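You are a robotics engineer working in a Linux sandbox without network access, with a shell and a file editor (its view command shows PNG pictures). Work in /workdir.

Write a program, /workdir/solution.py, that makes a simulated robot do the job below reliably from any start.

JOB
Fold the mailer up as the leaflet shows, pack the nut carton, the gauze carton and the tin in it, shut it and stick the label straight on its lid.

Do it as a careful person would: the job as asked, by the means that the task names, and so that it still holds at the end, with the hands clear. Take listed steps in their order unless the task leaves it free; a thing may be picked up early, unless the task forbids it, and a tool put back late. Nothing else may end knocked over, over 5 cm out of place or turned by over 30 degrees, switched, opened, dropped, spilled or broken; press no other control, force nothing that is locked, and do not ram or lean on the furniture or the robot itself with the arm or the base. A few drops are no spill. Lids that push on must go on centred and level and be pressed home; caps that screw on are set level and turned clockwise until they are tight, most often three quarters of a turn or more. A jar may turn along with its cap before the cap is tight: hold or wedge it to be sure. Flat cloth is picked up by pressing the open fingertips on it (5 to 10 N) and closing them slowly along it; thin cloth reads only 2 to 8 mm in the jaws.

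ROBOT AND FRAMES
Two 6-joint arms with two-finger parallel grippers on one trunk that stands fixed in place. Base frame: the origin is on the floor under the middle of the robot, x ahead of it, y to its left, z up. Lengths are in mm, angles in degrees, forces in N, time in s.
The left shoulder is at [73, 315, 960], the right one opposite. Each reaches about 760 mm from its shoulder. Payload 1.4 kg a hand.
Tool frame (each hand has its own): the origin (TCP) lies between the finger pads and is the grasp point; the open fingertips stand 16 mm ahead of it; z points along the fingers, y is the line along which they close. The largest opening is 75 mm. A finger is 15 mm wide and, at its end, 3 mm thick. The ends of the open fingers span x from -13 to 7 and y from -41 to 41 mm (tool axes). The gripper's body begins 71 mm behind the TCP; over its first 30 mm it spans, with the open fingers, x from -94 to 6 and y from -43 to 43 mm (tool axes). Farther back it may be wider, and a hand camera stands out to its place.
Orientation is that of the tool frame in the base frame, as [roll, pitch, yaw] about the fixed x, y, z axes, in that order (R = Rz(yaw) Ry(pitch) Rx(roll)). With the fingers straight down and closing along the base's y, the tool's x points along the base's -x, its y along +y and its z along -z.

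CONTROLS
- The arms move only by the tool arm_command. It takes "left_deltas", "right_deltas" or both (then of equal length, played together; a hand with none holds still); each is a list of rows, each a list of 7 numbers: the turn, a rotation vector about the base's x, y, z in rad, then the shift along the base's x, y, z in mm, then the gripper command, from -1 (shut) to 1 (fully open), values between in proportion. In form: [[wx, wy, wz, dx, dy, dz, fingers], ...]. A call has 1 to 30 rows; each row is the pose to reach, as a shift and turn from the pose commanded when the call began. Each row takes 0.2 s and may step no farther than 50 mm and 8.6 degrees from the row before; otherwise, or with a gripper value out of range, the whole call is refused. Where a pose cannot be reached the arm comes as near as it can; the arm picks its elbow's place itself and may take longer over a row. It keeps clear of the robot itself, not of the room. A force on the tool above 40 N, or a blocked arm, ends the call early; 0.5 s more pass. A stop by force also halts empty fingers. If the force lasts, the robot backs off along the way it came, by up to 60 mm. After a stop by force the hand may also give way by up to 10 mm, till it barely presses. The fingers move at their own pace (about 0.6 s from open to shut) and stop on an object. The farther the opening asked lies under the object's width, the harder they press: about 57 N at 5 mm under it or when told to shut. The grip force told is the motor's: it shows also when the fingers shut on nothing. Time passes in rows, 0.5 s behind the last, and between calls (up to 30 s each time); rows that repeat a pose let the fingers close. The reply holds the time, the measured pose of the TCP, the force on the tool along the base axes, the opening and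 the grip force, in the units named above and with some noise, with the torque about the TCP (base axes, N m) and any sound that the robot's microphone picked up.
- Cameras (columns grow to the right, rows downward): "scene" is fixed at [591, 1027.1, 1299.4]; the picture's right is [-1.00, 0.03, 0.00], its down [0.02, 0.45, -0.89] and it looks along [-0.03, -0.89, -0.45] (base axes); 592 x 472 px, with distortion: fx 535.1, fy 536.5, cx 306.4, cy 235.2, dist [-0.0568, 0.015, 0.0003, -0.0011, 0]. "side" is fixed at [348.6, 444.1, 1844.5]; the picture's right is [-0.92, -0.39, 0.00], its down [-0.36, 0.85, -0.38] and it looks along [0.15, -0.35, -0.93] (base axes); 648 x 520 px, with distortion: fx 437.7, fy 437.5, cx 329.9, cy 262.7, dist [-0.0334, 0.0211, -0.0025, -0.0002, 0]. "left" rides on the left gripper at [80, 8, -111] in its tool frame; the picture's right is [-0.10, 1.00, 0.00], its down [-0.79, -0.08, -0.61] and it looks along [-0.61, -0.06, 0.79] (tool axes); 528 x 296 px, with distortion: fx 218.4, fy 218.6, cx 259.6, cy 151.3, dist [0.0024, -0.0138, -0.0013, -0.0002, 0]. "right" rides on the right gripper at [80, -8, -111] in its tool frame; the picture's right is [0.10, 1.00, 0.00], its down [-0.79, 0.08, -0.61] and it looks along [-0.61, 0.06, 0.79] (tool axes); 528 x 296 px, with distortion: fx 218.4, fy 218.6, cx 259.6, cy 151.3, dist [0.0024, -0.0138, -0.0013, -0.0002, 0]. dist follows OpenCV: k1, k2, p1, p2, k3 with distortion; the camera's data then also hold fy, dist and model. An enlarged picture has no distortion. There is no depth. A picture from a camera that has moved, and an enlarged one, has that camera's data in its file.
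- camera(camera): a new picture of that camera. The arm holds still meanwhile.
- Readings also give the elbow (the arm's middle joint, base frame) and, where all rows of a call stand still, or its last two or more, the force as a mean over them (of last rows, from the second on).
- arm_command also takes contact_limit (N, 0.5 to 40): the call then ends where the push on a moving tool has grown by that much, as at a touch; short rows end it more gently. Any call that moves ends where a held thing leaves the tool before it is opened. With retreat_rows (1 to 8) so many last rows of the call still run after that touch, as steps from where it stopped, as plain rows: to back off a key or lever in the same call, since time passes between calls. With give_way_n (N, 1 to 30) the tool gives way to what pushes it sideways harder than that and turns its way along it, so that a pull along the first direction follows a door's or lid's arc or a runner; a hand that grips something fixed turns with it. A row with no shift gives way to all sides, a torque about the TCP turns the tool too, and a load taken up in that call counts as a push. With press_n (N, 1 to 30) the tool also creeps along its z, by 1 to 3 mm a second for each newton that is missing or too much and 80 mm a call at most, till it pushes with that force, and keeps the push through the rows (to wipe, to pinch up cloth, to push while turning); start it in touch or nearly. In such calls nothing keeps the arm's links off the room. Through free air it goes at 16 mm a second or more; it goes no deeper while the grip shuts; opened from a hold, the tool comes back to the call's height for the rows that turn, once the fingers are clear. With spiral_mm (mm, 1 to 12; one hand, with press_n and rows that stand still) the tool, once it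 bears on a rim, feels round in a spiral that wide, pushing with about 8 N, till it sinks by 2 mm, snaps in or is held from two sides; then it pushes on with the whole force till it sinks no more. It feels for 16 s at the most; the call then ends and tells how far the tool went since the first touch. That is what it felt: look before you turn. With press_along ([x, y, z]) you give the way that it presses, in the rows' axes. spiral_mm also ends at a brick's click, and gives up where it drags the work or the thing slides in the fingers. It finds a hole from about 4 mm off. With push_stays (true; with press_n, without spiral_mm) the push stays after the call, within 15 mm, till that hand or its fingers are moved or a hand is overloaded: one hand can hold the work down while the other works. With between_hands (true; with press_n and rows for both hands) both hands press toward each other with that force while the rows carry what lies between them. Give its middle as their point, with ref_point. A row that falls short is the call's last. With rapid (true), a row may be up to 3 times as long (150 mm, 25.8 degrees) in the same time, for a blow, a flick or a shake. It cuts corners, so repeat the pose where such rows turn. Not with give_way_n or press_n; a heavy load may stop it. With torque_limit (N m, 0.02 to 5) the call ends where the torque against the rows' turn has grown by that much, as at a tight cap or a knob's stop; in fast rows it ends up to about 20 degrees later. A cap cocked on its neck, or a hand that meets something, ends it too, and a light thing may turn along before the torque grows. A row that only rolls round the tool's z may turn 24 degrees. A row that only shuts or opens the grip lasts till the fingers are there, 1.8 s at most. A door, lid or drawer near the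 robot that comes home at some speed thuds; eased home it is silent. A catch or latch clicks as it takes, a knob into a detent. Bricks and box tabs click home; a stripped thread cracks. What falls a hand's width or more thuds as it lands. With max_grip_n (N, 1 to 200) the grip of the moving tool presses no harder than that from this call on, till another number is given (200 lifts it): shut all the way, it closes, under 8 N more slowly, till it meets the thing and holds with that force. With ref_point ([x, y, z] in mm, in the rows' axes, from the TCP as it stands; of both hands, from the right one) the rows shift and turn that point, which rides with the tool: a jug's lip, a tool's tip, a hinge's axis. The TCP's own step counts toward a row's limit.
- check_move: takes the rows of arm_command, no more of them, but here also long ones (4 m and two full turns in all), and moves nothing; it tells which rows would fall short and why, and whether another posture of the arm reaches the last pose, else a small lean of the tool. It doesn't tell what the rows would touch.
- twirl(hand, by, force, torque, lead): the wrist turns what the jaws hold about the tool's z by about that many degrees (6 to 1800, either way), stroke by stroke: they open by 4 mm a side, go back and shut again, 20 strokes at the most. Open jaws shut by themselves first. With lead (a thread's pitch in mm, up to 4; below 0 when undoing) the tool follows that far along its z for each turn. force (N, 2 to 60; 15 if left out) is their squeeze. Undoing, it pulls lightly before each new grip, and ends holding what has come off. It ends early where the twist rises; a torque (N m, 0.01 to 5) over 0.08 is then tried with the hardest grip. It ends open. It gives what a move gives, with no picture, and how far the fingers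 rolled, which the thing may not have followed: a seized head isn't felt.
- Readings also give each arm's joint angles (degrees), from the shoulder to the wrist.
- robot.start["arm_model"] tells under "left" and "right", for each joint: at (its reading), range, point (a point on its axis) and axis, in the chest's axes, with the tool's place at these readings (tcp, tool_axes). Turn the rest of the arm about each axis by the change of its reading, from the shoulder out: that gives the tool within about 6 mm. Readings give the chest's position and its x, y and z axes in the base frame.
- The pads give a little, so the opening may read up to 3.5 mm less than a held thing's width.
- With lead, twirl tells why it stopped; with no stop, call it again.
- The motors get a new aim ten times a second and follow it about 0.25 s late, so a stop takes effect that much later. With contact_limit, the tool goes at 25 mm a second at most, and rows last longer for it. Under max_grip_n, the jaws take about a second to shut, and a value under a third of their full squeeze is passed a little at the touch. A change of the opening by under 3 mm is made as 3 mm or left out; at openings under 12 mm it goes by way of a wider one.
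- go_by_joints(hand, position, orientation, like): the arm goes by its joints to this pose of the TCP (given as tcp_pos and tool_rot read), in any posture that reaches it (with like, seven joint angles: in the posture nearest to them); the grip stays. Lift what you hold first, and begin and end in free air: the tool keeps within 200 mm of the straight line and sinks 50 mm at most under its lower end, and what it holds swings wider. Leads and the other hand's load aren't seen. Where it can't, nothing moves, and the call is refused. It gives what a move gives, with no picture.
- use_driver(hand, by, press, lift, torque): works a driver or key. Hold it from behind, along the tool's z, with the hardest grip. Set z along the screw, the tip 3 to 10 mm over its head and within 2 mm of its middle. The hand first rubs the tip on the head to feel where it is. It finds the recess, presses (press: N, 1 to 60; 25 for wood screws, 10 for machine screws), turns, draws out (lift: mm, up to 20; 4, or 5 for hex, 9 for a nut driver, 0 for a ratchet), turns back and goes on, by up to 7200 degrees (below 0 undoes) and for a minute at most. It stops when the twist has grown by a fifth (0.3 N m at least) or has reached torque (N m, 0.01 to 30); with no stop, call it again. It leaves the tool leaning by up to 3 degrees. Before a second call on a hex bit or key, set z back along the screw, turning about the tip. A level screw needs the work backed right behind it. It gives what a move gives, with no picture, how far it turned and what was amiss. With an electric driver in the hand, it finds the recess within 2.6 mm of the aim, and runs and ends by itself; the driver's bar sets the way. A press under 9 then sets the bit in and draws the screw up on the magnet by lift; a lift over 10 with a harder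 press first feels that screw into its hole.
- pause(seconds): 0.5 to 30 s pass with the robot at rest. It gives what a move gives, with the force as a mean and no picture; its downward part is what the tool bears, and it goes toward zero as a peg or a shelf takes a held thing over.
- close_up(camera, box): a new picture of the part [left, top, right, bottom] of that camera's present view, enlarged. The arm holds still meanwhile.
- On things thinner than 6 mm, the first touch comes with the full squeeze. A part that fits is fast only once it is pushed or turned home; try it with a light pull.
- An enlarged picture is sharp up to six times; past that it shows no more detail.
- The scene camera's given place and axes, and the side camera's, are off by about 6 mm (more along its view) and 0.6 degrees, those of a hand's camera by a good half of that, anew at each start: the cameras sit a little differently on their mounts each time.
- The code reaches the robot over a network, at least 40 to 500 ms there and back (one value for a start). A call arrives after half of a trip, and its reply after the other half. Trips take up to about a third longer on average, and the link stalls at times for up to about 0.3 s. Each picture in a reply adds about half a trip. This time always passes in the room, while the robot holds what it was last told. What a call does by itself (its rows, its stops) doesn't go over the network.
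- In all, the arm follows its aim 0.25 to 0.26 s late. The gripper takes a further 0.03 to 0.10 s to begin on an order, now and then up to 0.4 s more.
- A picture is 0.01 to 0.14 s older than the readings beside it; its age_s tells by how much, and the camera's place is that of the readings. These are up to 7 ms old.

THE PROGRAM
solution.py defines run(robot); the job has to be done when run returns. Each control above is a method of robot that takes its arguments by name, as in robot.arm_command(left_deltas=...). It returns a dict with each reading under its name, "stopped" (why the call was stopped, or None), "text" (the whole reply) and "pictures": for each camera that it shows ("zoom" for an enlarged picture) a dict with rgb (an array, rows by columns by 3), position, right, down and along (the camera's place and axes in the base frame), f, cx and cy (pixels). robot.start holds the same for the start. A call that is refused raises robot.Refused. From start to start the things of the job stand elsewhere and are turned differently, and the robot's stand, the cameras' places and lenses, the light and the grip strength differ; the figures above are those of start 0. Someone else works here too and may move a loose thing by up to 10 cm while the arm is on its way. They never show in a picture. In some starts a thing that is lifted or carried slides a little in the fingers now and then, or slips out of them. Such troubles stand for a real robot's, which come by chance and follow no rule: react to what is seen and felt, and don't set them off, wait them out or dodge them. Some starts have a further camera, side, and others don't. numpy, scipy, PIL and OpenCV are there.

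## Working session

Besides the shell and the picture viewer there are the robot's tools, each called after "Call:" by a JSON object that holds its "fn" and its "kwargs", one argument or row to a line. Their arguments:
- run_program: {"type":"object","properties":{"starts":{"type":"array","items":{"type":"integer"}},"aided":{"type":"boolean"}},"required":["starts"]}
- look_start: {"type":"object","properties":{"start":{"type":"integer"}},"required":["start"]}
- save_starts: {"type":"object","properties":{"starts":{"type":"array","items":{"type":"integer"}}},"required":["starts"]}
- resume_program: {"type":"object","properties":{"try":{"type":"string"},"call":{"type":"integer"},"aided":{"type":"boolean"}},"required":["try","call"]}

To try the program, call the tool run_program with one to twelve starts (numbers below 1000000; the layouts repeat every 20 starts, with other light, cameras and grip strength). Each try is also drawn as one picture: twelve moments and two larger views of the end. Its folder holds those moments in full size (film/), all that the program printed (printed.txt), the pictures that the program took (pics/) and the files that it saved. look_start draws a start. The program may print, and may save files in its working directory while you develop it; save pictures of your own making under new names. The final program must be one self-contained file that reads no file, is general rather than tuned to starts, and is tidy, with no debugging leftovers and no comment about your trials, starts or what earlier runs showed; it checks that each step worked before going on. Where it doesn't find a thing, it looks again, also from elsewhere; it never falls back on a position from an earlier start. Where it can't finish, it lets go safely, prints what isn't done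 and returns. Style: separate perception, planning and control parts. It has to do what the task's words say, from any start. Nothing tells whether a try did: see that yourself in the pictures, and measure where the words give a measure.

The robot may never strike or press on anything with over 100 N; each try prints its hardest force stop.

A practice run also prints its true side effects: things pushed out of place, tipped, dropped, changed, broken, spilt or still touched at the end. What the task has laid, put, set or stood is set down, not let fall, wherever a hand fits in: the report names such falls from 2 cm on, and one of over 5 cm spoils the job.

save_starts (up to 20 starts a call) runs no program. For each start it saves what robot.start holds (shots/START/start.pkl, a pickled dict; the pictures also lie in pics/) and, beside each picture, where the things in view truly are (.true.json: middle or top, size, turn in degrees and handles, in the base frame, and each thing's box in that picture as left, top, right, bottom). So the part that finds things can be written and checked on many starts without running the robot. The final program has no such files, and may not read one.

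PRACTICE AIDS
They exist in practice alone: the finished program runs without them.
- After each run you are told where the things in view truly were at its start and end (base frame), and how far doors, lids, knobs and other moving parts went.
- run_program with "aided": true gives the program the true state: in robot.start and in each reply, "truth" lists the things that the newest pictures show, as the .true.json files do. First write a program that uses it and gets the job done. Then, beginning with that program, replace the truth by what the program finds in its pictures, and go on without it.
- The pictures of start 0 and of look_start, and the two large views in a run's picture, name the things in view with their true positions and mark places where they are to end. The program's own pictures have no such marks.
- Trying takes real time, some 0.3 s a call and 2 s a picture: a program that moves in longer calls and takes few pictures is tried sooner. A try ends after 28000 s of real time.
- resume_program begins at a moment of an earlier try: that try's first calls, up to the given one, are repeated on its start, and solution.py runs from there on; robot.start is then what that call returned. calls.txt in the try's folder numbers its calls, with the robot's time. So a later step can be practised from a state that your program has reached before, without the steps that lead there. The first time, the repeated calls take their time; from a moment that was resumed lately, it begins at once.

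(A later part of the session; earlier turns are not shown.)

```bash
cd /workdir; cat src/world.py; cat /tmp/f.py | head -30; cat film.sh hd.sh
```

```text
HANDS = ('left', 'right')
TIP = vec(1.5, 0, 16)
TIP_CORNER = vec(6.0, 0, 15.7)
LINK_MASSES = ((1, 1.47, (0, 0, 130)), (2, 0.98, (120, 0, 54)), (3, 0.47, (60, 0, 55)), (4, 0.4, (0, 0, 0)),
               (5, 0.7, (70, 0, 0)))
MID_JOINTS = vec(35, 40, 85, 35, 90, 0)
STIFFNESS = vec(80, 80, 80, 10, 10, 10)


def small_move(p):
    """Pose from a rotation vector in degrees and a shift."""
    return frame(rot_of(np.radians(p[:3])), p[3:6])


def joint_axes(hand, frames):
    k = SIDE[hand]
    return np.array([-k * frames[0][:3, 2], frames[1][:3, 1], frames[2][:3, 1], frames[3][:3, 1],
                     k * frames[4][:3, 2], -k * frames[5][:3, 0]])


def joint_levers(hand, frames, point):
    """How a point that rides on the tool moves with each joint (mm per radian)."""
    return np.cross(joint_axes(hand, frames), point - np.array([F[:3, 3] for F in frames[:6]]))


def strain(hand, q, push):
    """How far (degrees) the soft joints' aims have to lie beyond them for the fingertips to push with this force."""
    frames = link_frames(hand, q)
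    return np.degrees(joint_levers(hand, frames, apply(frames[6], TIP)) @ push / 1000 / STIFFNESS)


def weight_torques(hand, q):
    frames, torque = link_frames(hand, q), np.zeros(6)
    for link, mass, centre in LINK_MASSES:
        torque[:link + 1] -= 9.81e-3 * mass * joint_levers(hand, frames, apply(frames[link], centre))[:link + 1, 2]
    return torque


class Posture:
    """What one arm reads: joint angles, the way each joint last moved, and the opening."""

    def __init__(self, hand, q, heading, gap):
        self.hand, self.q, self.heading, self.gap = hand, np.array(q, float), np.array(heading, float), gap
        self.weight = weight_torques(hand, self.q)

    def true_frames(self, p):
        """Link frames under the arm errors p: zero, gain, sag and play of the joints, the foot's seat, the wrist."""
        q = self.q + p[0:6] + p[6:12] * (self.q - MID_JOINTS) / 100 + p[12:18] * self.weight - p[18:24] * self.heading
        foot = frame(p=BASE[self.hand])
        seat = foot @ small_move(p[24:30]) @ inverse(foot)
        frames = [seat @ F for F in link_frames(self.hand, q)]
        stretch = p[36] * frames[1][:3, 2] + p[37] * frames[2][:3, 0] + p[38] * frames[3][:3, 0] + \
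            p[39] * frames[2][:3, 1] + frames[6][:3, :3] @ p[40:43]
        frames[6][:3, 3] += stretch
        return frames


ARM_MEAN = np.r_[np.zeros(12), 0, .03, .2, .3, .2, 0, .18, .08, .05, .03, .12, .05, np.zeros(19)]
ARM_SPREAD = np.r_[1, 1, 1, 1.8, 1.8, 2.5, [1.0] * 6, 0, .08, .15, .4, .6, 0, [.06] * 6, .3, .3, .1, 1.5, 1.5, 1.5,
                   .4, .4, .4, 2.5, 2.5, 3.5, [.7] * 4, .3, .3, .5] + 1e-4


def _edge_samples():
    """Points along the cut edges: panel index, place in the flat blank, outward normal."""
    rows = []
    for index, (name, (_, _, _, outline, creased)) in enumerate(PANELS.items()):
        o = np.array(outline, float)
        turn = np.sign(cv2.contourArea(o.astype(np.float32), True))
        for i, (a, b) in enumerate(zip(o, np.roll(o, -1, 0))):
            length = np.linalg.norm(b - a)
            if i in creased or length < 5 or (name.startswith('inner') and i in (3, 7)):
                continue
            n, t = int(length / 5) + 1, (b - a) / length
            rows += [(index, *(a + (b - a) * (j + .5) / n), turn * t[1], -turn * t[0]) for j in range(n)]
    rows += [(0, k * x, j * y, k * n, 0) for k in (-1, 1) for j in (-1, 1) for y in (21, 26, 31, 36)
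             for x, n in ((78.7, 1), (83.4, -1))]
    rows = np.array(rows)
    return rows[:, 0].astype(int), rows[:, 1:3], rows[:, 3:5]


EDGE_PANEL, EDGE_POINT, EDGE_NORMAL = _edge_samples()
MAP_ORIGIN = vec(-340, -230)


def _outline_maps():
    """For each panel, the distance (mm, below zero within it) from its outline, on a millimetre grid."""
    maps = {}
    for name, panel in PANELS.items():
        mask = np.zeros((630, 680), np.uint8)
        cv2.fillPoly(mask, [np.round((np.array(panel[3]) - MAP_ORIGIN) * 16).astype(np.int32)], 1, shift=4)
        maps[name] = cv2.distanceTransform(1 - mask, cv2.DIST_L2, 5) - cv2.distanceTransform(mask, cv2.DIST_L2, 5)
    return maps


OUTLINE_MAPS = _outline_maps()


def off_outline(name, flat):
    cells = np.clip(np.round(flat[..., :2] - MAP_ORIGIN), 0, (679, 629)).astype(int)
    return OUTLINE_MAPS[name][cells[..., 1], cells[..., 0]]


def carried_by(crease):
    """The panels that turn with a crease."""
    out = [crease]
    for name in CREASES:
        if PANELS[name][0] in out:
            out.append(name)
    return out


CARRIES = np.array([[name in carried_by(crease) for name in PANELS] for crease in CREASES])
ANGLES = {'tilt': 3, **{name: 6 + i for i, name in enumerate(CREASES)}}


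class World:
    """Running estimate (a Kalman filter) of the mailer's place and folds and of the errors of arms and cameras."""

    def __init__(self):
        parts = [('place', np.zeros(6), [30, 30, .05, .02, .02, 10]), ('folds', np.zeros(16), np.full(16, .05))]
        parts += [(hand, ARM_MEAN, ARM_SPREAD) for hand in HANDS]
        parts += [(camera, np.zeros(6), [.6, .6, .6, 6, 6, 10]) for camera in ('scene', 'side')]
        self.at, n = {}, 0
        for name, mean, _ in parts:
            self.at[name] = np.arange(n, n + len(mean))
            n += len(mean)
        self.x = np.concatenate([p[1] for p in parts])
        self.cov = np.diag(np.concatenate([p[2] for p in parts]) ** 2.0)

    @property
    def base(self):
        x, y, z, _, roll, yaw = self.x[:6]
        return flat_frame(x, y, yaw, TABLE + z) @ small_move([0, roll, 0, 0, 0, 0])

    @property
    def ground(self):
        """The mailer's frame, laid flat on the table."""
        return flat_frame(self.x[0], self.x[1], self.x[5])

    @property
    def folds(self):
        return {name: self.x[index] for name, index in ANGLES.items()}

    def panels(self, **folds):
        return panel_frames(self.base, {**self.folds, **folds})

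    def tool(self, posture):
        return posture.true_frames(self.x[self.at[posture.hand]])[-1]

    def _forget(self, index, value, spread):
        self.cov[index, :] = self.cov[:, index] = 0
        self.cov[index, index] = spread ** 2
        if value is not None:
            self.x[index] = value

    def expect(self, crease, angle=None, spread=10.0):
        self._forget(ANGLES[crease], angle, spread)

    def doubt(self, crease):
        i = ANGLES[crease]
        return np.sqrt(self.cov[i, i])

    def may_have_slid(self, mm, degrees, to=None):
        if to is not None:
            self.x[[0, 1, 5]] = to[0, 3], to[1, 3], yaw_of(to)
        self.cov[[0, 1, 5], [0, 1, 5]] += vec(mm, mm, degrees) ** 2

    def camera_pose(self, view, p=None):
        p = self.x[self.at[view.camera]] if p is None else p
        if view.camera in HANDS:
            return view.postures[view.camera].true_frames(p)[-1] @ view.mount @ small_move(p[30:36])
        return view.given @ small_move(p)

    def _camera_slopes(self, view):
        """How the camera moves in its own axes with each of its error terms."""
        p = self.x[self.at[view.camera]]
        back = inverse(self.camera_pose(view, p))
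        steps = [back @ self.camera_pose(view, p + 1e-3 * e) for e in np.eye(len(p))]
        return np.array([np.r_[np.degrees([D[2, 1], D[0, 2], D[1, 0]]), D[:3, 3]] for D in steps]).T / 1e-3

    def robot_mask(self, view):
        """The pixels in which the robot's arms may stand."""
        mask = np.zeros(view.rgb.shape[:2], np.uint8)
        back = inverse(view.pose)
        for hand, posture in view.postures.items():
            frames = posture.true_frames(self.x[self.at[hand]])
            solids = [apply(frames[6], s) for s in hand_solids(hand, posture.gap)]
            if hand == view.camera:
                solids, slack = solids[:-2], 1.5
            else:
                solids += [apply(frames[link], s) for link, s in ARM_SOLIDS]
                slack = 4.0
            for solid in solids:
                depth = apply(back, solid)[:, 2]
                if depth.max() > 20:
                    hull = cv2.convexHull(np.round(view.project(solid)).astype(np.int32))
                    cv2.fillConvexPoly(mask, hull, 1)
                    cv2.polylines(mask, [hull], True, 1, 1 + int(2 * slack * view.f[0] / max(depth.mean(), 60)))
        return mask

    def edges_in(self, view, frames, which=slice(None)):
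        """The edge samples on the faces turned to the camera: points, pixels, normals in the picture,
        width of the dark cut face in pixels, and whether nothing hides them."""
        eye = view.pose[:3, 3]
        panel = EDGE_PANEL[which]
        F = np.array([frames[name] for name in PANELS])[panel]
        points = np.einsum('nij,nj->ni', F[:, :3, :2], EDGE_POINT[which]) + F[:, :3, 3]
        out = np.einsum('nij,nj->ni', F[:, :3, :2], EDGE_NORMAL[which])
        face = F[:, :3, 2]
        height = ((eye - points) * face).sum(1) - CARD / 2
        points = points + face * CARD * (height > 0)[:, None]
        face = face * np.sign(height)[:, None]
        pixels, ahead, beyond, under = view.project(np.array([points, points + np.cross(face, out), points + out,
                                                              points - CARD * face]))
        along = ahead - pixels
        normals = np.column_stack([along[:, 1], -along[:, 0]]) / (np.linalg.norm(along, axis=1)[:, None] + 1e-9)
        normals *= np.sign(((beyond - pixels) * normals).sum(1))[:, None]
        distance = np.linalg.norm(eye - points, axis=1)
        seen = view.inside(pixels, 4) & ((points - eye) @ view.pose[:3, 2] > 25) & (np.abs(height) > 0.08 * distance)
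        seen &= sample(view.mask, pixels) == 0
        for index, name in enumerate(PANELS):
            back = inverse(frames[name])
            p, e = apply(back, points), apply(back, eye)
            for level in (0.3, CARD - 0.3):
                t = (level - p[:, 2]) / (e[2] - p[:, 2] + 1e-9)
                hit = off_outline(name, p + t[:, None] * (e - p)) < 1.0
                seen &= ~(hit & (t * distance > 1.5) & (t < 1) & (panel != index))
        return points, pixels, normals, ((under - pixels) * normals).sum(1), seen

    def _slopes(self, view, frames, points, normals, panel):
        """How far each edge sample moves along its normal with the mailer's terms, and with the camera's pose."""
        here = view.project(points)
        pull = np.column_stack([((view.project(points + .01 * e) - here) * normals).sum(1) / .01 for e in np.eye(3)])
        degree = np.pi / 180
        turn = np.cross(points - self.base[:3, 3], pull) * degree
        pivot, axis = crease_line(frames, 'back')
        columns = [pull, -np.cross(points - pivot, pull) @ axis[:, None] * degree, turn @ self.ground[:3, 1:3]]
        for crease, carried in zip(CREASES, CARRIES):
            pivot, axis = crease_line(frames, crease)
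            columns.append((np.cross(points - pivot, pull) @ axis * degree * carried[panel])[:, None])
        R = view.pose[:3, :3]
        return np.hstack(columns), -np.hstack([np.cross(points - view.pose[:3, 3], pull) @ R * degree, pull @ R])

    def observe(self, views, rounds=7):
        """Fit the model's edges to the pictures. Returns, for each panel, how many samples were found of how many
        should have been seen."""
        n = len(self.x)
        wobble = np.concatenate([[.08] * 3 + [.35] * 3 if v.camera in HANDS else [.004] * 3 + [.05] * 3 for v in views])
        prior = np.zeros((n + len(wobble),) * 2)
        prior[:n, :n], prior[n:, n:] = self.cov, np.diag(wobble ** 2)
        start = np.r_[self.x, np.zeros(len(wobble))]
        state, cov, firm = start.copy(), prior, np.linalg.inv(prior)
        slopes = [self._camera_slopes(v) for v in views]
        for step in range(rounds):
            frames, batches = self.panels(), []
            counts = np.zeros((len(PANELS), 2), int)
            for k, view in enumerate(views):
                own = np.arange(n + 6 * k, n + 6 * k + 6)
                view.pose = self.camera_pose(view) @ small_move(state[own])
                if step % 3 == 0:
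                    view.mask = self.robot_mask(view)
                points, pixels, normals, cut, seen = self.edges_in(view, frames)
                if not seen.any():
                    continue
                J = np.zeros((seen.sum(), len(state)))
                J[:, :22], J[:, own] = self._slopes(view, frames, points[seen], normals[seen], EDGE_PANEL[seen])
                J[:, self.at[view.camera]] = J[:, own] @ slopes[k]
                scale = view.f[0] / np.linalg.norm(points[seen] - view.pose[:3, 3], axis=1)
                noise = np.hypot(0.45, 0.4 * scale)
                unsure = np.sqrt(((J @ (prior * 0.2 ** step + (cov if step else 0))) * J).sum(1))
                window = np.hypot(unsure, noise)
                offset, found = find_edges(view, pixels[seen], normals[seen], cut[seen], window)
                np.add.at(counts, EDGE_PANEL[seen], np.column_stack([found & (np.abs(offset) < 2 * noise), found | True]))
                batches.append((J[found], offset[found], noise[found], window[found]))
            if not batches:
                break
            J, offset, noise, window = (np.concatenate(b) for b in zip(*batches))
            change = np.zeros(len(state))
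            for narrow in (2.0, 1.2, 0.8, 0.6):
                width = np.maximum(narrow * window, 1.5 * noise)
                weight = 1 / (1 + ((offset - J @ change) / width) ** 2) ** 2 / (noise ** 2 + (0.5 * window) ** 2)
                cov = np.linalg.inv(firm + J.T @ (J * weight[:, None]))
                change = cov @ (J.T @ (weight * offset) - firm @ (state - start))
            state += change
            self.x = state[:n].copy()
        self.cov = (cov[:n, :n] + cov[:n, :n].T) / 2
        return dict(zip(PANELS, counts))

    def observe_fingertips(self, view):
        """Find the hand camera's seat from where its picture shows the fingertips. Returns how many it found."""
        hand = view.camera
        gap, terms = view.postures[hand].gap, self.at[hand][30:36]
        corners = [TIP_CORNER + (0, y, 0) for y in ([0] if gap < 2 else [-gap / 2 - 1, gap / 2 + 1])]
        found = 0
        for corner in corners:
            def pixel(p, point=corner):
                return view.project(point, view.mount @ small_move(p))
            here = pixel(self.x[terms])
            seen = find_fingertip(view, here, unit(here - pixel(self.x[terms], corner - (0, 0, 5))))
            if seen is None:
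                continue
            H = np.zeros((2, len(self.x)))
            H[:, terms] = np.array([(pixel(self.x[terms] + .01 * e) - here) / .01 for e in np.eye(6)]).T
            S = H @ self.cov @ H.T + np.eye(2) * (view.f[0] / 800) ** 2
            if (seen - here) @ np.linalg.solve(S, seen - here) < 20:
                gain = self.cov @ H.T @ np.linalg.inv(S)
                self.x, self.cov = self.x + gain @ (seen - here), self.cov - gain @ S @ gain.T
                found += 1
        return found


def find_fingertip(view, guess, ahead):
    """The end of the dark finger that points along `ahead` near the pixel `guess`, against a light ground."""
    step = view.f[0] / 146 / 5
    across = vec(ahead[1], -ahead[0])
    a, b = np.mgrid[-60:61, -60:61] * step
    patch = sample(view.rgb, guess + a[..., None] * ahead + b[..., None] * across).astype(np.float32).mean(2)
    patch = cv2.GaussianBlur(patch, (0, 0), 0.8)
    dark, light = np.percentile(patch, 3), np.percentile(patch, 60)
    count, labels = cv2.connectedComponents((patch < (dark + light) / 2).astype(np.uint8))
    roots = labels[0][labels[0] > 0]
    if light - dark < 30 or not len(roots):
        return None
    rows, columns = np.nonzero(labels == np.bincount(roots).argmax())
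    end = rows > rows.max() - 8
    if rows.max() > 115 or np.ptp(columns[end]) > 35:
        return None
    return guess + ((rows.max() - 60) * ahead + (columns[end].mean() - 60) * across) * step


def edge_strength(view, pixels, normals, cut, offsets):
    """How much the picture looks like a card edge at these offsets along each sample's normal."""
    at = pixels[:, None] + normals[:, None] * offsets[..., None]
    along = np.column_stack([normals[:, 1], -normals[:, 0]])[:, None] * 1.5
    slope = sum(sample(view.slope_x, at + k * along) * normals[:, None, :1] +
                sample(view.slope_y, at + k * along) * normals[:, None, 1:] for k in (-1, 0, 1)) / 3
    darker, greyer = -slope[..., 0], np.maximum(-slope[..., 1], 0)
    strength = np.where((cut > 0.8)[:, None], np.maximum(darker, 0), np.maximum(darker, -0.6 * darker) + greyer)
    return strength * (view.inside(at) & (sample(view.mask, at) == 0))


def find_edges(view, pixels, normals, cut, window):
    """For each sample, the offset of the likeliest edge within about three windows, and whether there is one."""
    reach = np.clip(3 * window, 2.5, 45)
    half = int(np.clip(reach.max(), 10, 45))
    offsets = reach[:, None] * np.linspace(-1, 1, 2 * half + 1)
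    strength = edge_strength(view, pixels, normals, cut, offsets)
    card = sample(view.card, pixels[:, None] + normals[:, None] * (offsets - 2.5)[..., None])
    peak = (strength[:, 1:-1] >= strength[:, :-2]) & (strength[:, 1:-1] > strength[:, 2:])
    peak &= (strength[:, :-2] > 0) & (strength[:, 2:] > 0) & (strength[:, 1:-1] > 0.018)
    merit = (np.tanh(strength / 0.08) * (0.15 + card) * np.exp(-1.5 * (offsets / reach[:, None]) ** 2))[:, 1:-1] * peak
    rows, best = np.arange(len(pixels)), merit.argmax(1) + 1
    a, b, c = strength[rows, best - 1], strength[rows, best], strength[rows, best + 1]
    shift = 0.5 * (a - c) / np.minimum(a - 2 * b + c, -1e-9)
    return offsets[rows, best] + np.clip(shift, -1, 1) * reach / half, merit.max(1) > 0
def feas(j,hand,T,stages,every=2):
    G=j.world.ground[:3,:3];rooms={}
    for i,st in list(enumerate(stages))[::every]:
        ok=[(j.planner.rate(hand,st(R),np.zeros((0,3)),rooms),G.T@R) for _,R in T];ok=sorted([o for o in ok if o[0]<9],key=lambda o:o[0])
        if not ok: print(i,'none');continue
        good=[o[1] for o in ok if o[0]<.3] or [ok[0][1]];Z=np.array([R[:,2] for R in good]);az=np.array([np.degrees(np.arctan2(R[1,0],R[0,0])) for R in good])
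        print(i,len(ok),len(good),'z',Z.min(0)[:2],Z.max(0)[:2],'camaz',np.histogram(az,8,(-180,180))[0])
#!/bin/bash
cd /workdir; python3 - $1 <<'P'
from lib import *
import glob,sys
fs=sorted(glob.glob(f'runs/{sys.argv[1]}*/film/*'))
sheet([cv2.imread(f)[...,::-1] for f in fs[:12]],cols=4,size=(400,300))
P
#!/bin/bash
# the part of the newest run's prints that the tool reply cuts off
f=$(ls -d /workdir/runs/* | tail -1)/printed.txt; head -c -2400 $f
```

View /workdir/leaflet.png

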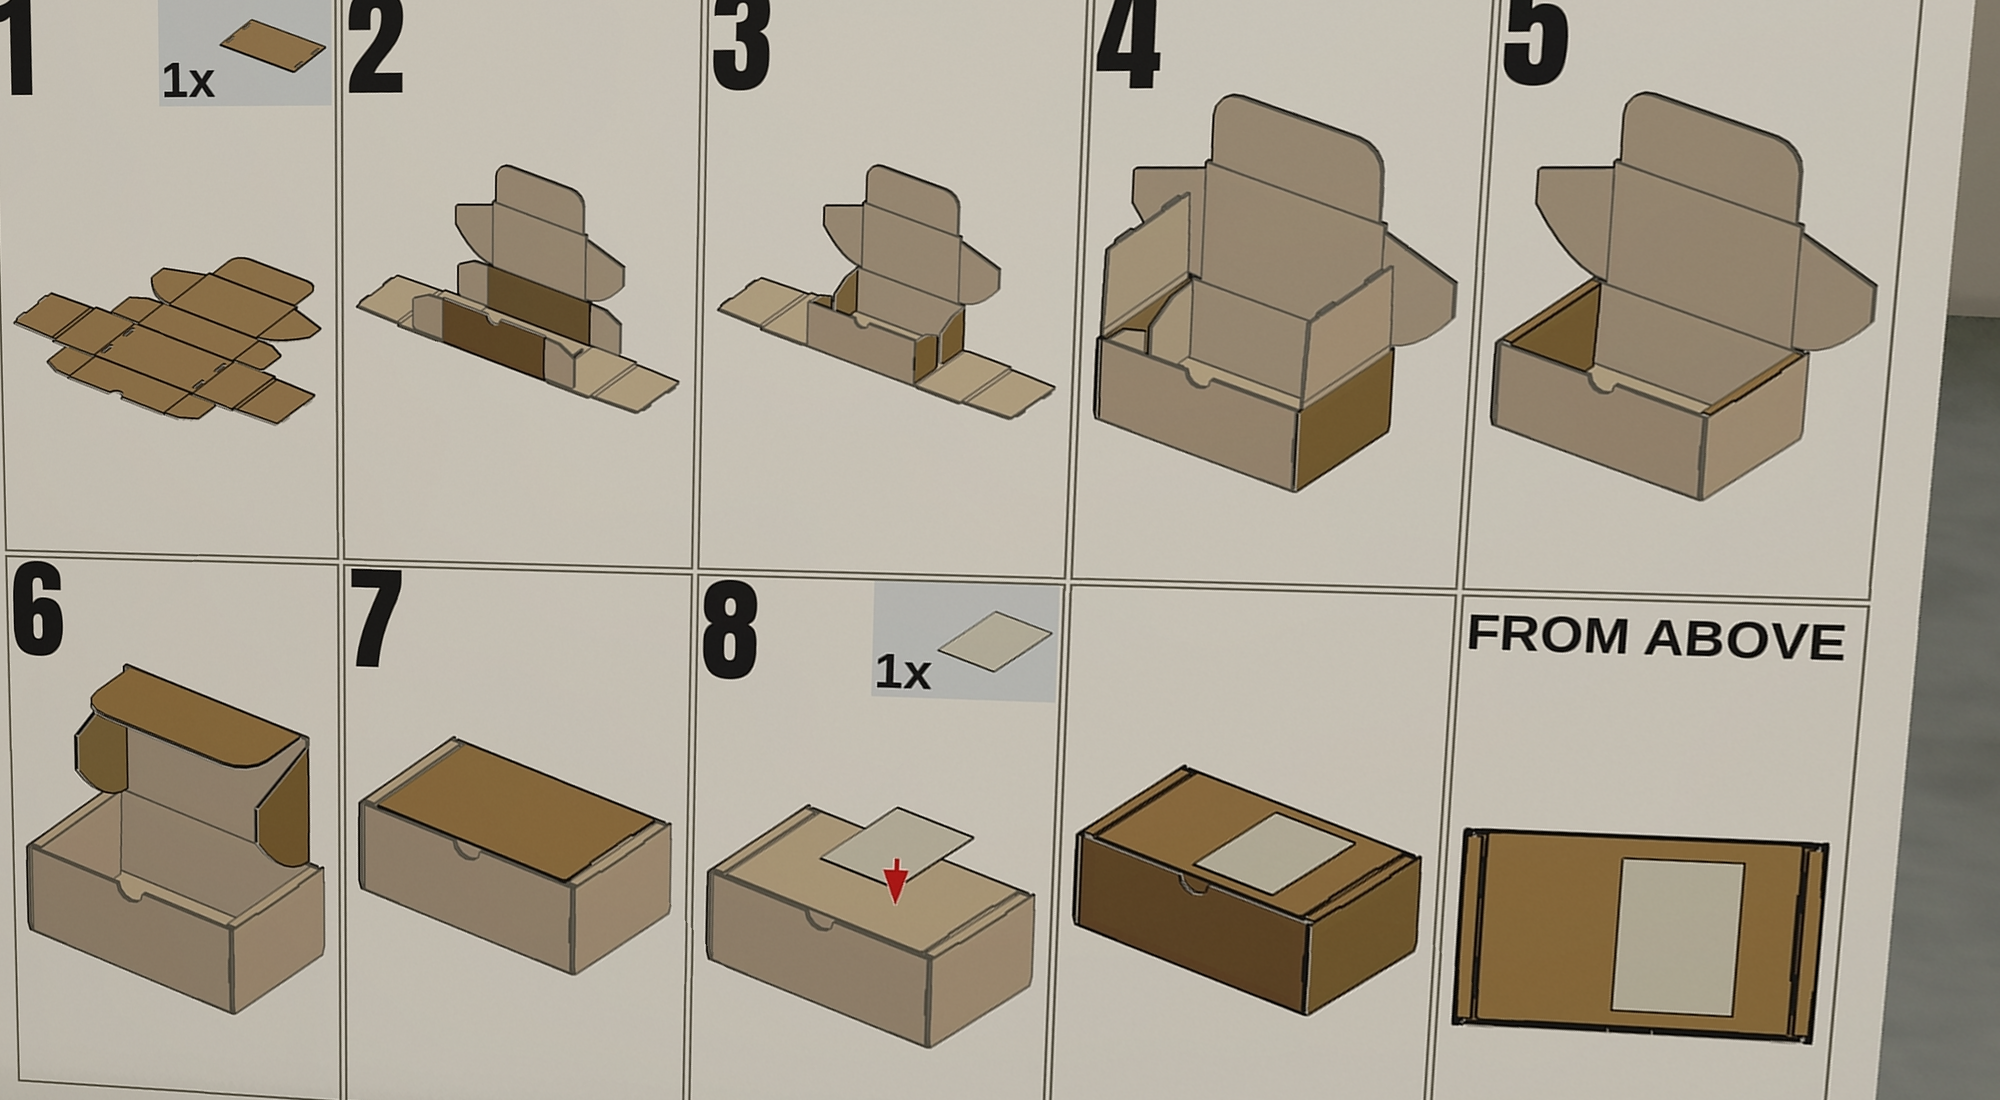

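```bash
cd /workdir; python3 - <<'E'
import re
s=open('src/model.py').read()
s=s.replace('''    angles, folds may hold the tilt by which the whole mailer has rocked back on its back crease, and its roll
    over a side crease (to the right if positive)."""
''','''    angles, folds may hold the tilt by which the whole mailer has rocked back on its back crease, its roll over a
    side crease (to the right if positive), and another place (x, y, yaw) for it."""
    if 'place' in folds:
        base = flat_frame(*folds['place'])
''')
open('src/model.py','w').write(s)
E
cat /tmp/s.py - > /tmp/e.py <<'E'
@guarded
def run(robot):
    w,r,j=setup(robot);ck,look=tools(w,r,j);h='left';r.adrift.clear()
    for n in ('front','back','outerL','topL','innerL','front_earL','back_earL'): w.expect(n,89,2)
    w.expect('lid',0,2)
    P=(385,110,-92)
    j.release('left',105);r.say('relL');j.release('right');r.say('relR');look('right');j.grasp(h,'front',[dict(front=88),dict(place=P,roll=48,outerR=48,front_earR=90,back_earR=90)])
    j.shift(h,flat_frame(*P));look('right');ck('moved')
    j.ear('right','back_earR',150);j.ear('right','front_earR',148);look('right');ck('ears')
    j.park('right');j.tip(h,'R',48);look('right');ck('tipped')
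    j.roll('right','R');r.grip('right',40);r.move({'right':[r.goal['right']@frame(p=-100*UP)]},speed=10);look('right');r.snap();ck('box')
E
./mk.sh 055 open < /tmp/e.py; ./fk.sh
```

```text
resume 055_start1 call ['249', '646.1'] 646.1
plan 0s z[ 0.6  0.  -0.8] x[-0.8  0.  -0.6] g36 z[ 0.6  0.  -0.8] x[-0.8  0.  -0.6] g36
plan 2s z[-0.5  0.2 -0.8] x[-0.8 -0.4  0.4] g0 z[-0.3  0.7 -0.6] x[-0.4 -0.7 -0.6] g0
plan 0s z[-0.4 -0.  -0.9] x[ 0.9 -0.  -0.4] g0 z[-0.8  0.  -0.7] x[ 0.7 -0.  -0.8] g0
plan 0s z[-0.3  0.3 -0.9] x[ 0.  -0.9 -0.3] g0 z[-0.   0.7 -0.7] x[-0.  -0.7 -0.7] g57
calls 52 sim 198.80000000000004 cpu 3.539180278778076
```

Call:
{"fn": "resume_program", "kwargs": {
  "try": "055_start1",
  "call": 249,
  "aided": true
}}

```text
start 1: the program ran to its end; ended at 861 s after 76 calls; force stops 0; side effects: parcel front is still touched; picture: runs/059_start1/film.png
truly, at the start (base frame, mm): mailer middle [404.0, -60.0, 741.0], turned -97.0 degrees; nut carton middle [609.0, 330.0, 758.0], turned 74.0 degrees; mailer inside top [408.0, -60.0, 743.0], turned -97.0 degrees; gauze carton middle [537.0, 351.0, 758.0], turned 74.0 degrees; tin middle [462.0, 372.0, 758.0], turned 74.0 degrees; label middle [484.0, -322.0, 815.0], turned -72.0 degrees; mailer right inner wall middle [379.0, -259.0, 741.0], turned to 0.0 degrees (shut 90.0, open 0.0); mailer right wall top middle [384.0, -222.0, 741.0], turned to 0.0 degrees (shut 90.0, open 0.0); label feeder middle [522.0, -309.0, 777.0], turned -72.0 degrees; mailer right outer wall middle [388.0, -183.0, 741.0], turned to -0.0 degrees (shut 90.0, open 0.0); mailer right front ear middle [303.0, -157.0, 741.0], turned to -0.0 degrees (shut 90.0, open 0.0); mailer right back ear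 middle [478.0, -179.0, 741.0], turned to 0.0 degrees (shut 90.0, open 0.0); order parts board middle [537.0, 351.0, 745.0], turned 74.0 degrees; mailer right lid wing middle [567.0, -184.0, 741.0], turned to 0.0 degrees (shut 90.0, open 0.0); mailer front wall middle [315.0, -49.0, 741.0], turned to 0.0 degrees (shut 90.0, open 0.0)
truly, at the end (base frame, mm): mailer middle [373.0, 105.0, 742.0], turned -92.0 degrees; nut carton middle [609.0, 330.0, 758.0], turned 74.0 degrees; mailer inside top [377.0, 105.0, 743.0], turned -92.0 degrees; gauze carton middle [537.0, 351.0, 758.0], turned 74.0 degrees; tin middle [462.0, 372.0, 758.0], turned 74.0 degrees; label middle [484.0, -322.0, 815.0], turned -72.0 degrees; mailer left front ear middle [344.0, 191.0, 776.0], turned to 89.5 degrees (shut 90.0, open 0.0); mailer front wall middle [318.0, 107.0, 777.0], turned to 88.3 degrees (shut 90.0, open 0.0); mailer left inner wall middle [375.0, 187.0, 779.0], turned to 99.2 degrees (shut 90.0, open 0.0); mailer left outer wall middle [376.0, 194.0, 777.0], turned to 89.7 degrees (shut 90.0, open 0.0); mailer left wall top middle [375.0, 190.0, 813.0], turned to 80.1 degrees (shut 90.0, open 0.0); mailer back wall middle [428.0, 104.0, 777.0], turned to 87.7 degrees (shut 90.0, open 0.0); mailer left lid wing middle [434.0, 207.0, 864.0], turned to 0.0 degrees (shut 90.0, open 0.0); mailer lid middle [432.0, 104.0, 865.0], turned to 0.4 degrees (shut 90.0, open 0.0); mailer right front ear middle [315.0, -2.0, 776.0], turned to -0.8 degrees (shut 90.0, open 0.0); mailer right lid wing middle [404.0, 21.0, 865.0], turned to 76.6 degrees (shut 90.0, open 0.0)
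truly, parts that move: mailer right inner wall turns from 90 (shut) to 0 (open) degrees: 0 at the start, 0 to 1.2 on the way, 1.2 at the end; mailer right wall top turns from 90 (shut) to 0 (open) degrees: 0 at the start, -0.1 to 1.2 on the way, 1.2 at the end; mailer right outer wall turns from 90 (shut) to 0 (open) degrees: -0 at the start, -0 to 0.6 on the way, 0.4 at the end; mailer right front ear turns from 90 (shut) to 0 (open) degrees: -0 at the start, -0.8 to -0 on the way, -0.8 at the end; mailer right back ear turns from 90 (shut) to 0 (open) degrees: 0 at the start, -1.3 to 6.1 on the way, 0.2 at the end; mailer right lid wing turns from 90 (shut) to 0 (open) degrees: 0 at the start, -2 to 129.1 on the way, 76.6 at the end; mailer front wall turns from 90 (shut) to 0 (open) degrees: 0 at the start, 0 to 90 on the way, 88.3 at the end; mailer left front ear turns from 90 (shut) to 0 (open) degrees: 89.6 at the start, 89.5 to 89.6 on the way, 89.5 at the end
arR r[109.4 -26.3 71.1] e[19.3 -20.1 -36.6] F[3. -4. 1.] M[-5. 1. 2.] 3 0 feL=90 F=88 iL=99 oL=90 tL=80 wR=77 beL=90
front_earR r[78.3 -2.3 70.6] e[19.5 -17.1 -36.8] F[4. -2. -0.] M[-5. 1. 2.] 3 0 feL=90 F=88 wR=77 iL=99 oL=90 tL=80 beL=90
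front_earR r[44.4 -20.3 70.8] e[19.1 -8.6 -38.1] F[3. -4. 2.] M[-5. 1. 1.] 3 0 feL=90 F=88 iL=99 oL=90 tL=80 wR=90 beL=90 B=88
peak r[44.9 -21.2 70.5] e[18.6 -7.7 -37.8] F[4. -5. 2.] M[-5. 1. 1.] 3 0 feL=90 F=88 iL=99 oL=90 tL=80 wR=90 beL=90 B=88
look M[-5. 1. 2.] 3 0 feL=90 F=88 iL=99 oL=90 tL=80 beL=90 B=88
   saw [382.6 113.5 -88.9] F=88 B=87 tuck=3 feL=90 beL=90 oL=89 tL=79 iL=98 beR=102 oR=3
tip l[39.4 -47.1 121.7] e[-6.4 -4.3 -0.3] F[-4. -2. 2.] M[66. 1. 68.] -3 25 feL=90 F=89 iL=99 tL=80 oL=90 beL=90 B=88
look M[16. -15. 11.] -3 6 feL=90 F=90 iL=99 oL=90 tL=80 beL=90 B=88
   saw [372.2  97.1 -92.6] tilt=5 F=90 B=90 tuck=-2 feL=90 beL=90 oL=91 tL=79 iL=98 beR=104 oR=20
plan 0s z[-0.3  0.3 -0.9] x[ 0.  -0.9 -0.3] g0 z[ 0.   0.6 -0.8] x[-0.  -0.8 -0.6] g57
roll r[175.6 3.7 106.6] e[20.2 -16.1 -36.6] F[1. -0. -3.] M[-1. -3. 10.] 1 5 feL=90 F=90 iL=99 oL=90 tL=80 beL=90 wR=76
roll r[74.3 7.9 157.9] e[18.4 -11.6 -34.5] F[-3. 4. 1.] M[-2. -3. 9.] 1 5 feL=90 wR=84 F=90 iL=99 oL=90 tL=80 beL=90 B=88
roll r[77.4 24.3 133.3] e[20.4 -19.4 -43.5] F[1. 1. 5.] M[-2. -2. 8.] 1 4 wR=79 feL=90 F=89 iL=99 oL=90 tL=80 lid=-4 beL=90 B=89
roll r[66.2 -0.8 84.2] e[4.2 -4.6 -24.1] F[5. -2. -0.] M[-3. -2. 7.] 1 4 feL=90 wR=77 F=89 iL=99 oL=90 tL=80 beL=90
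roll r[74. -1. 62.5] e[10.8 -6.4 -36.8] F[0. -2. 4.] M[-8. 0. 1.] 2 0 feL=90 F=88 wR=80 iL=99 oL=90 tL=80 beL=90
pinch 9.9 r[72.3 -0.8 62.2] e[12.5 -6.5 -36.4] F[1. -2. 4.] M[-8. 0. 1.] 2 0 feL=90 F=88 wR=89 iL=99 oL=90 tL=80 beL=90
press 9.9 r[75.7 -6.3 56.4] e[9.1 -1.1 -30.7] F[-3. 0. 8.] M[-8. 0. 1.] 2 0 feL=90 F=88 iL=99 wR=88 oL=90 tL=80 beL=90
pinch 7.3 r[73.1 -4.5 58.4] e[11.7 -2.9 -32.7] F[-0. -0. 1.] M[-8. 0. 1.] 2 0 feL=90 F=88 iL=99 wR=90 oL=90 tL=80 beL=90
press 7.3 r[75.9 -7.7 54.8] e[8.9 0.4 -29. ] F[-3. -0. 13.] M[-8. 0. 1.] 2 0 feL=90 F=88 iL=99 wR=89 oL=90 tL=80 beL=90
pinch 6.6 r[72.5 -1.8 60.2] e[12.3 -5.6 -34.5] F[1. -1. -1.] M[-8. 0. 2.] 2 0 feL=90 F=88 iL=99 wR=88 oL=90 tL=80 beL=90
press 6.6 r[80.7 -10.4 51. ] e[4.1 3. -25.3] F[-3. -1. 19.] M[-8. 0. 1.] 1 0 feL=90 F=88 iL=99 wR=85 oL=90 tL=80 beL=90
look M[-8. 0. 2.] 1 0 feL=90 F=88 iL=99 oL=90 tL=80 beL=90 B=88
   saw [378.3 103.2 -91.7] F=88 B=87 tuck=-2 feL=90 beL=90 oL=90 tL=80 iL=99 beR=104 oR=90 tR=90 iR=90
```

```bash
cd /workdir; ./hd.sh | cut -c1-200; grep -n '!' runs/055_start1/printed.txt | head
```

```text
relL l[-87.7 -74.1 105.3] e[-0. -0.2 -1. ] F[1. 3. 0.] r[54.2 61.4 143.7] e[-0.8 -0.2 0.6] F[0. -0. 1.] M[-2. -4. 2.] 0 0 tL=80 feL=90 iL=99 oL=90 F=88 B=87
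relR l[-88.1 -74.4 105.1] e[0.4 0.1 -0.8] F[1. 3. -1.] r[79.5 95.4 230.7] e[19.7 -14.1 -34.1] F[-1. -0. -3.] M[-16. 10. 1.] 0 0 tL=80 feL=90 F=88 iL=99 oL=90 beL=90
look M[-16. 10. 1.] 0 0 tL=80 feL=90 F=88 iL=99 oL=90 beL=90 B=88
   saw [414.6  11.1 -95. ] F=88 B=87 tuck=2 feL=90 beL=90 oL=90 tL=80 iL=99 oR=-2
plan 0s z[ 0.6  0.  -0.8] x[-0.8  0.  -0.6] g36 z[ 0.6  0.  -0.8] x[-0.8  0.  -0.6] g36
grip 2.3 l[-45.7 -57. 35.9] e[-0. 1.1 -0.2] F[1. 3. -0.] M[-1. -8. 2.] 0 0 feL=90 F=88 iL=99 tL=80 oL=90 B=88
look M[-2. -12. 2.] 0 0 feL=90 F=88 iL=99 tL=80 oL=90 B=88
   saw [377.7 110.  -91.7] F=88 B=88 tuck=2 feL=90 beL=90 oL=90 tL=79 iL=98
plan 1s z[-0.5  0.2 -0.8] x[-0.8 -0.4  0.4] g0 z[-0.3  0.7 -0.6] x[-0.4 -0.7 -0.6] g0
back_earR r[109.8 55.6 64.3] e[14.7 -10.2 -30.8] F[1. 1. 2.] M[-1. -5. 3.] -0 1 beR=6 feL=90 F=90 iL=99 tL=80 oL=90 beL=90
back_earR r[80.3 31. 68.7] e[18. -7.1 -32.8] F[-2. 3. -3.] M[-2. -5. 2.] 1 0 feL=90 F=89 wR=-2 iL=99 tL=80 oL=90 beL=90
back_earR r[45.7 31.4 61.2] e[15.6 -7.9 -30.1] F[6. -4. 1.] M[-6. 1. 3.] 4 1 feL=90 F=89 wR=120 iL=99 tL=80 oL=90 B=84 lid=-6 beL=90
back_earR r[36. 34. 61.6] e[18.1 -4.4 -30.5] F[1. -4. 1.] M[-6. 1. 2.] 4 1 feL=90 F=89 wR=128 iL=99 oL=90 tL=80 B=84 lid=-6 beL=90
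peak r[35.9 34.3 61.1] e[18.2 -4.7 -30. ] F[1. -3. 1.] M[-6. 1. 2.] 4 0 feL=90 F=88 wR=129 iL=99 oL=90 tL=80 B=84 lid=-6 beL=90
plan 0s z[-0.4 -0.  -0.9] x[ 0.9 -0.  -0.4] g0 z[-0.6  0.  -0.8] x[ 0.8  0.2 -0.6] g0
front_earR r[109.4 -26.3 71.1] e[19.3 -20.1 -36.6] F[3. -4. 1.] M[-5. 1. 2.] 3 0 feL=90 F=88 iL=99 oL=90 tL
3:   ! stopped in row 3 (left hand): the held thing left the tool; the commanded pose is now the measured one
6:   ! stopped in row 3 (left hand): the held thing left the tool; the commanded pose is now the measured one
8:   ! stopped in row 4 (left hand): the held thing left the tool; the commanded pose is now the measured one
10:   ! heard: click, click
```

```bash
cd /workdir; cp -r src /tmp/src_059; python3 - <<'E'
def sub(f,a,b):
    s=open(f).read();assert s.count(a)==1,(f,a[:40],s.count(a));open(f,'w').write(s.replace(a,b))
open('/tmp/sub.py','w').write('''def sub(f,a,b):
    f='/workdir/src/'+f+'.py';s=open(f).read();assert s.count(a)==1,(f,a[:40],s.count(a));open(f,'w').write(s.replace(a,b))
def put(f,name,text):
    """replace the def/class `name` (top level or method) by text; append if absent"""
    import re
    f='/workdir/src/'+f+'.py';s=open(f).read();m=re.search(r'^( *)(def|class) '+name+r'\\b',s,re.M);text=text.strip('\\n')
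    if not m: s=s.rstrip('\\n')+('\\n\\n' if text.startswith(' ') else '\\n\\n\\n')+text+'\\n'
    else:
        e=re.compile(r'\\n+(?= {0,%d}\\S)'%len(m.group(1))).search(s,m.end());end=e.start() if e else len(s.rstrip('\\n'))
        s=s[:m.start()]+text+s[end:] if text else s[:m.start()].rstrip('\\n')+s[end:]
    open(f,'w').write(s)
''')
exec(open('/tmp/sub.py').read())
sub('ctl',"for h in [h for h in steps if self.reply['stopped']","for h in [h for h in HANDS if self.reply['stopped']")
put('ctl','regain','''
    def regain(self, hand):
        """After a call that ended early the commanded pose is unsure: in free air, command it anew. Returns whether
        that was needed."""
        aim = joints_for(hand, self.aimed[hand])
        if hand not in self.adrift and aim is not None and np.abs(aim - self.joints(hand)).max() < 2.5:
            return False
        pose = read_pose(self.reply, hand)
        try:
            self.reply = self.robot.go_by_joints(
                hand=hand, position=pose[:3, 3].tolist(),
                orientation=Rotation.from_matrix(pose[:3, :3]).as_euler('xyz', degrees=True).tolist())
        except self.robot.Refused:
            return False
        self.aimed[hand], self.goal[hand] = pose, self.tool(hand)
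        self.adrift.discard(hand)
        return True
''')
put('model','panel_frames','''
def resting_edge(folds, tag):
    """How far out on this side the mailer touches the table."""
    return 90.0 if folds.get('outer' + tag, 0.0) > 10 else 236.0


def panel_frames(base, folds):
    """For each panel, the frame that takes its points in the flat blank to where they are. Beside the creases'
    angles, folds may hold the tilt by which the whole mailer has rocked back on its back crease, its roll to one
    side (to the right if positive), and another place (x, y, yaw) for it."""
    if 'place' in folds:
        base = flat_frame(*folds['place'])
    roll = folds.get('roll', 0.0)
    if roll:
        base = base @ about(vec(np.sign(roll) * resting_edge(folds, 'LR'[int(roll > 0)]), 0, 0), (0, 1, 0), roll)
    frames = {'base': base @ about(vec(*PANELS['back'][1], CARD / 2), (-1, 0, 0), folds.get('tilt', 0.0))}
    for name in CREASES:
        parent, point, out = PANELS[name][:3]
        frames[name] = frames[parent] @ about(vec(*point, CARD / 2), (out[1], -out[0], 0), folds.get(name, 0.0))
    return frames
''')
put('plan','rolling','''
def rolling(world, tag):
    """While the mailer is rolled away from it, one finger gets under a side flap. It raises the flap as the mailer
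    comes down, and rolls the inner wall over and down; then both fingers pinch the double wall."""
    k, G = ACROSS[tag], world.ground
    panel, edge, inward = 'inner' + tag, (k * 233, -10), (-k, 0)
    creases = [name + tag for name in ('outer', 'top', 'inner')]
    now = world.folds[creases[0]]
    lift = max(0, 35 - now) * 145 / (233 + resting_edge(world.folds, 'RL'[k > 0]))
    totals = np.r_[np.linspace(now, 90, int((90 - now) / 13) + 2), np.linspace(105, 250, 11)]

    def stage(total, R):
        folds = {name: np.clip(total - 90 * i, 0, 90) for i, name in enumerate(creases)}
        folds['roll'] = -k * lift * max(0, 1 - (total - now) / 38)
        F, across = world.panels(**folds)[panel], k * G[:3, 0] @ R[:, 1]
        pose = behind(F, panel, edge, inward, 25, R, -np.sign(across))
        if pose is None or (total > 200 and abs(across) < 0.99) or (total < 40 and -F[:3, 2] @ R[:, 2] > 0.62):
            return []
        gap = np.clip(99 - k * apply(inverse(G) @ pose, TIP)[0], 0, 75) if total > 100 else 0
        force = np.interp(total, (0, 13, 26, 45, 90, 120, 150), (0, 2, 2.2, 1, 1, 3.5, 2)) * (total > now)
        goal = Goal(pose @ frame(p=(0, np.sign(across) * gap / 2, 0)), gap, force * F[:3, 2], folds,
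                    (*creases, 'front_ear' + tag, 'back_ear' + tag))
        if total == totals[-1]:
            middle = frame(p=G[:3, :3] @ ((k * 84.8, 0, 28) - apply(inverse(G) @ pose, TIP) * (1, 0, 1))) @ pose
            return [goal] + [Goal(middle @ frame(p=-back * UP), 34, folds=dict.fromkeys(creases, 90), touch=goal.touch)
                             for back in (0, 100)]
        return [goal] if total > now else leaving(goal, F, inward, 25, 20)[::-1] + [goal]
    turns = fan(facing(G[:3, :3] @ (0, .45, -1), G[:3, 0]), range(-54, 55, 9), range(-24, 25, 6), (0,), (.2, .5, 0))
    return turns, [partial(stage, total) for total in totals]
''')
put('job','tip','')
put('job','roll','''
    def roll(self, hand, tag):
        rig, other, work = self.rig, OTHER[hand], self.plan(hand, rolling(self.world, tag))
        rolls = [{'roll': g.folds['roll']} for g in work[:7]]
        held = carrying(self.world, rig.goal[other], 'base', [{}] + rolls)[1:]
        rig.move({other: [rig.goal[other], held[0]]}, speed=5, turn=3)
        self.trace('lifted', other)
        self.travel(hand, work[0])
        rig.move({hand: work[1:3]}, speed=5)
        self.trace('under', hand)
        for i in range(3, 7):
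            rig.move({hand: [work[i]], other: [Goal(held[i], 0, -min(14, 5 * i - 10) * UP)]}, speed=4, turn=2)
            self.trace('lower', hand)
        for i in range(7, len(work) - 1, 4):
            rig.move({hand: work[i:min(i + 4, len(work) - 1)]}, speed=5)
            self.trace('roll', hand)
        rig.sounds.clear()
        for gap, force in (9.3, 10), (8.3, 16), (7.5, 25):
            rig.grip(hand, gap)
            self.trace(f'pinch {rig.opening(hand)}', hand)
            any(rig.move({hand: [Goal(work[-2].pose, gap, -force * UP)]}, dwell=4) for _ in range(3))
            self.trace(f'press {rig.opening(hand)}', hand)
            if rig.sounds.count('click') >= 2:
                break
            rig.move({hand: [Goal(work[-2].pose, 16)]}, dwell=3)
        self.release(hand, 100)
        for name in work[-1].folds:
            self.world.expect(name, 90, 3)
''')
put('job','travel','''
    def travel(self, hand, goal):
        rig = self.rig
        rig.regain(hand)
        for _ in range(2):
            way = self.planner.route(hand, rig.goal[hand], goal.pose, max(goal.gap, rig.gap[hand]), self.other_arm(hand))
            if not rig.move({hand: [Goal(link_frames(hand, q)[6], goal.gap) for q in way]}, speed=45, turn=8):
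                raise Failed(f'the {hand} hand was stopped on its way')
            if not rig.regain(hand):
                return
''')
sub('dev',"if abs(a)>1.5)\n        print(' '.join(t.split())","if abs(a-s.told.get(n,0))>1.5);s.told.update({n:a for n,a in s.fresh.items() if abs(a-s.told.get(n,0))>1.5})\n        print(' '.join(t.split())")
sub('dev',"known={};shots","told={};known={};shots")
E
cat /tmp/s.py - > /tmp/e.py <<'E'
@guarded
def run(robot):
    w,r,j=setup(robot);ck,look=tools(w,r,j);h='left';r.adrift.clear();r.aimed['right']=read_pose(r.reply,'right');r.push['right']=0*UP;r.goal['right']=r.tool('right')
    for n in ('front','back','outerL','topL','innerL','front_earL','back_earL'): w.expect(n,89,2)
    w.expect('lid',0,2)
    P=(385,110,-92)
    j.release('left',105);r.say('relL');j.release('right');r.say('relR');look('right');j.grasp(h,'front',[dict(front=88),dict(place=P,roll=-16)])
    j.shift(h,flat_frame(*P));look('right');ck('moved')
    j.ear('right','back_earR',150);j.ear('right','front_earR',148);look('right');ck('ears')
    j.roll('right','R');look('right');r.snap();ck('box')
E
./mk.sh 055 open < /tmp/e.py; ./fk.sh
```

```text
resume 055_start1 call ['249', '646.1'] 646.1
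  why left z [ 0.8  0.1 -0.6] x [-0.6 -0.  -0.8] [joint,self,room,arms] [28. 21. -1. 21.] at [3 3 3 3] of 4 q [  1.6  22.  134.2  23.   34.  -90.2]
     gap 0 {'topL': (2, 1), 'innerL': (6, 1)}
  why left z [ 0.9  0.1 -0.5] x [-0.5 -0.  -0.9] [joint,self,room,arms] [23.  7. -3.  7.] at [3 3 3 3] of 4 q [ -0.8  25.3 133.1  25.3  29.1 -95.3]
     gap 0 {'outerL': (2, 2), 'topL': (6, -3), 'innerL': (6, -3)}
EXC Failed('no clear pose for the left hand') [('run', 1647), ('grasp', 1449), ('plan', 1570), ('plan', 1446), ('_why', 1584), ('choose', 824)]
calls 5 sim 15.700000000000003 cpu 0.3251216411590576
```

```bash
cd /workdir; sed -i "s/'front': ('front', 42, -92, 35)/'front': ('front', 36, -94, 30)/" src/plan.py; ./mk.sh 055 open < /tmp/e.py; ./fk.sh
```

```text
resume 055_start1 call ['249', '646.1'] 646.1
  why left z [ 0.9  0.1 -0.5] x [-0.5 -0.  -0.9] [joint,self,room,arms] [23. 11. -1. 11.] at [3 3 3 3] of 4 q [  0.3  24.1 133.6  23.9  29.  -93. ]
     gap 0 {'topL': (3, 2)}
  why left z [ 0.8  0.1 -0.6] x [-0.6 -0.  -0.8] [joint,self,room,arms] [28. 25. -2. 25.] at [3 3 3 3] of 4 q [  2.7  21.  134.6  22.   34.  -88.3]
     gap 0 {}
EXC Failed('no clear pose for the left hand') [('run', 1647), ('grasp', 1449), ('plan', 1570), ('plan', 1446), ('_why', 1584), ('choose', 824)]
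calls 5 sim 15.700000000000003 cpu 0.3387644290924072
```

```bash
cd /workdir; python3 - <<'E'
exec(open('/tmp/o.py').read())
w,j=offline('055','open',(414,11,-95),front=88,back=88,lid=0,outerL=90,topL=90,innerL=90,front_earL=90,back_earL=90)
T,path=grasping(w,'left','front',[dict(front=88),dict(place=(385,110,-92),roll=-16)])
E=np.zeros((0,3));s=j.planner
for c,R in T:
    g=path(R)[-1];q=joints_for('left',g.pose)
    if q is None: continue
    room=s.room(g.folds,g.touch);fr=link_frames('left',q)
    print((inverse(w.ground)@g.pose)[:3,2],q,round(s.joint_room('left',q)),round(s.clearance('left',q,0,room,E)),(hand_shape('left',0).distances(fr[6],room)-HAND_MARGINS).round())
E
```

```text
[ 0.9  0.1 -0.5] [  0.2  23.4 135.   21.9  29.  -92.5] 23 2 [17.  5.  2.  2. 17.  5.  2.  2. 10. 21. 38. 42. 42.]
[ 0.9  0.1 -0.5] [ -8.9  44.4 127.6  24.2  30.3  69.2] 25 -12 [  7.  -8. -12.  -0.   7.  -1.  -4.   0.  10.  21.  38.  42.  42.]
[ 0.8  0.1 -0.6] [  2.7  20.2 135.9  20.1  34.1 -87.7] 28 4 [19.  9.  6.  4. 19.  9.  6.  4. 11. 22. 39. 42. 42.]
[ 0.8  0.1 -0.6] [ -7.9  40.  130.   21.7  34.8  73.5] 29 -11 [  8.  -8. -11.   1.   8.  -1.  -4.   2.  11.  22.  39.  42.  42.]
[ 0.8  0.1 -0.6] [  5.4  17.6 136.3  19.4  39.3 -83.8] 34 5 [20. 14. 11.  9. 20. 14. 11.  9. 13. 24. 40. 42. 42.]
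[ 0.8  0.1 -0.6] [ -6.6  35.8 131.9  20.2  39.4  77.2] 34 -9 [ 7. -8. -9.  3.  7. -1. -4.  3. 13. 24. 40. 42. 42.]
[ 0.7  0.1 -0.7] [  8.3  15.6 136.1  19.4  44.6 -80.3] 36 3 [22. 18. 15. 13. 22. 18. 15. 13. 16. 27. 40. 42. 42.]
[ 0.7  0.1 -0.7] [ -5.1  31.9 133.4  19.5  44.2  80.6] 31 -8 [ 7. -8. -6.  6.  7. -1. -4.  6. 16. 27. 40. 42. 42.]
[ 0.7  0.1 -0.8] [ 11.2  14.1 135.6  20.1  50.  -77.2] 36 1 [24. 22. 19. 17. 24. 22. 19. 17. 20. 29. 40. 42. 42.]
[ 0.7  0.1 -0.8] [ -3.2  28.3 134.5  19.4  49.   83.8] 28 -8 [ 7. -8. -4.  8.  7. -1. -2.  8. 18. 29. 40. 42. 42.]
[ 0.6  0.1 -0.8] [ 14.3  13.3 134.6  21.1  55.4 -74.3] 37 -2 [28. 26. 23. 21. 28. 26. 23. 21. 23. 32. 40. 42. 42.]
[ 0.6  0.1 -0.8] [ -1.2  24.9 135.2  19.8  53.9  86.8] 25 -7 [ 8. -7. -1. 11.  8. -1.  1. 11. 21. 32. 40. 42. 42.]
[ 0.5  0.1 -0.9] [ 17.4  12.9 133.3  22.6  60.8 -71.7] 39 -4 [31. 29. 26. 24. 31. 29. 26. 24. 26. 36. 40. 42. 42.]
[ 0.5  0.1 -0.9] [  1.2  22.  135.5  20.7  59.   89.7] 22 -2 [ 9. -2.  3. 15.  9.  2.  3. 15. 25. 36. 40. 42. 42.]
```

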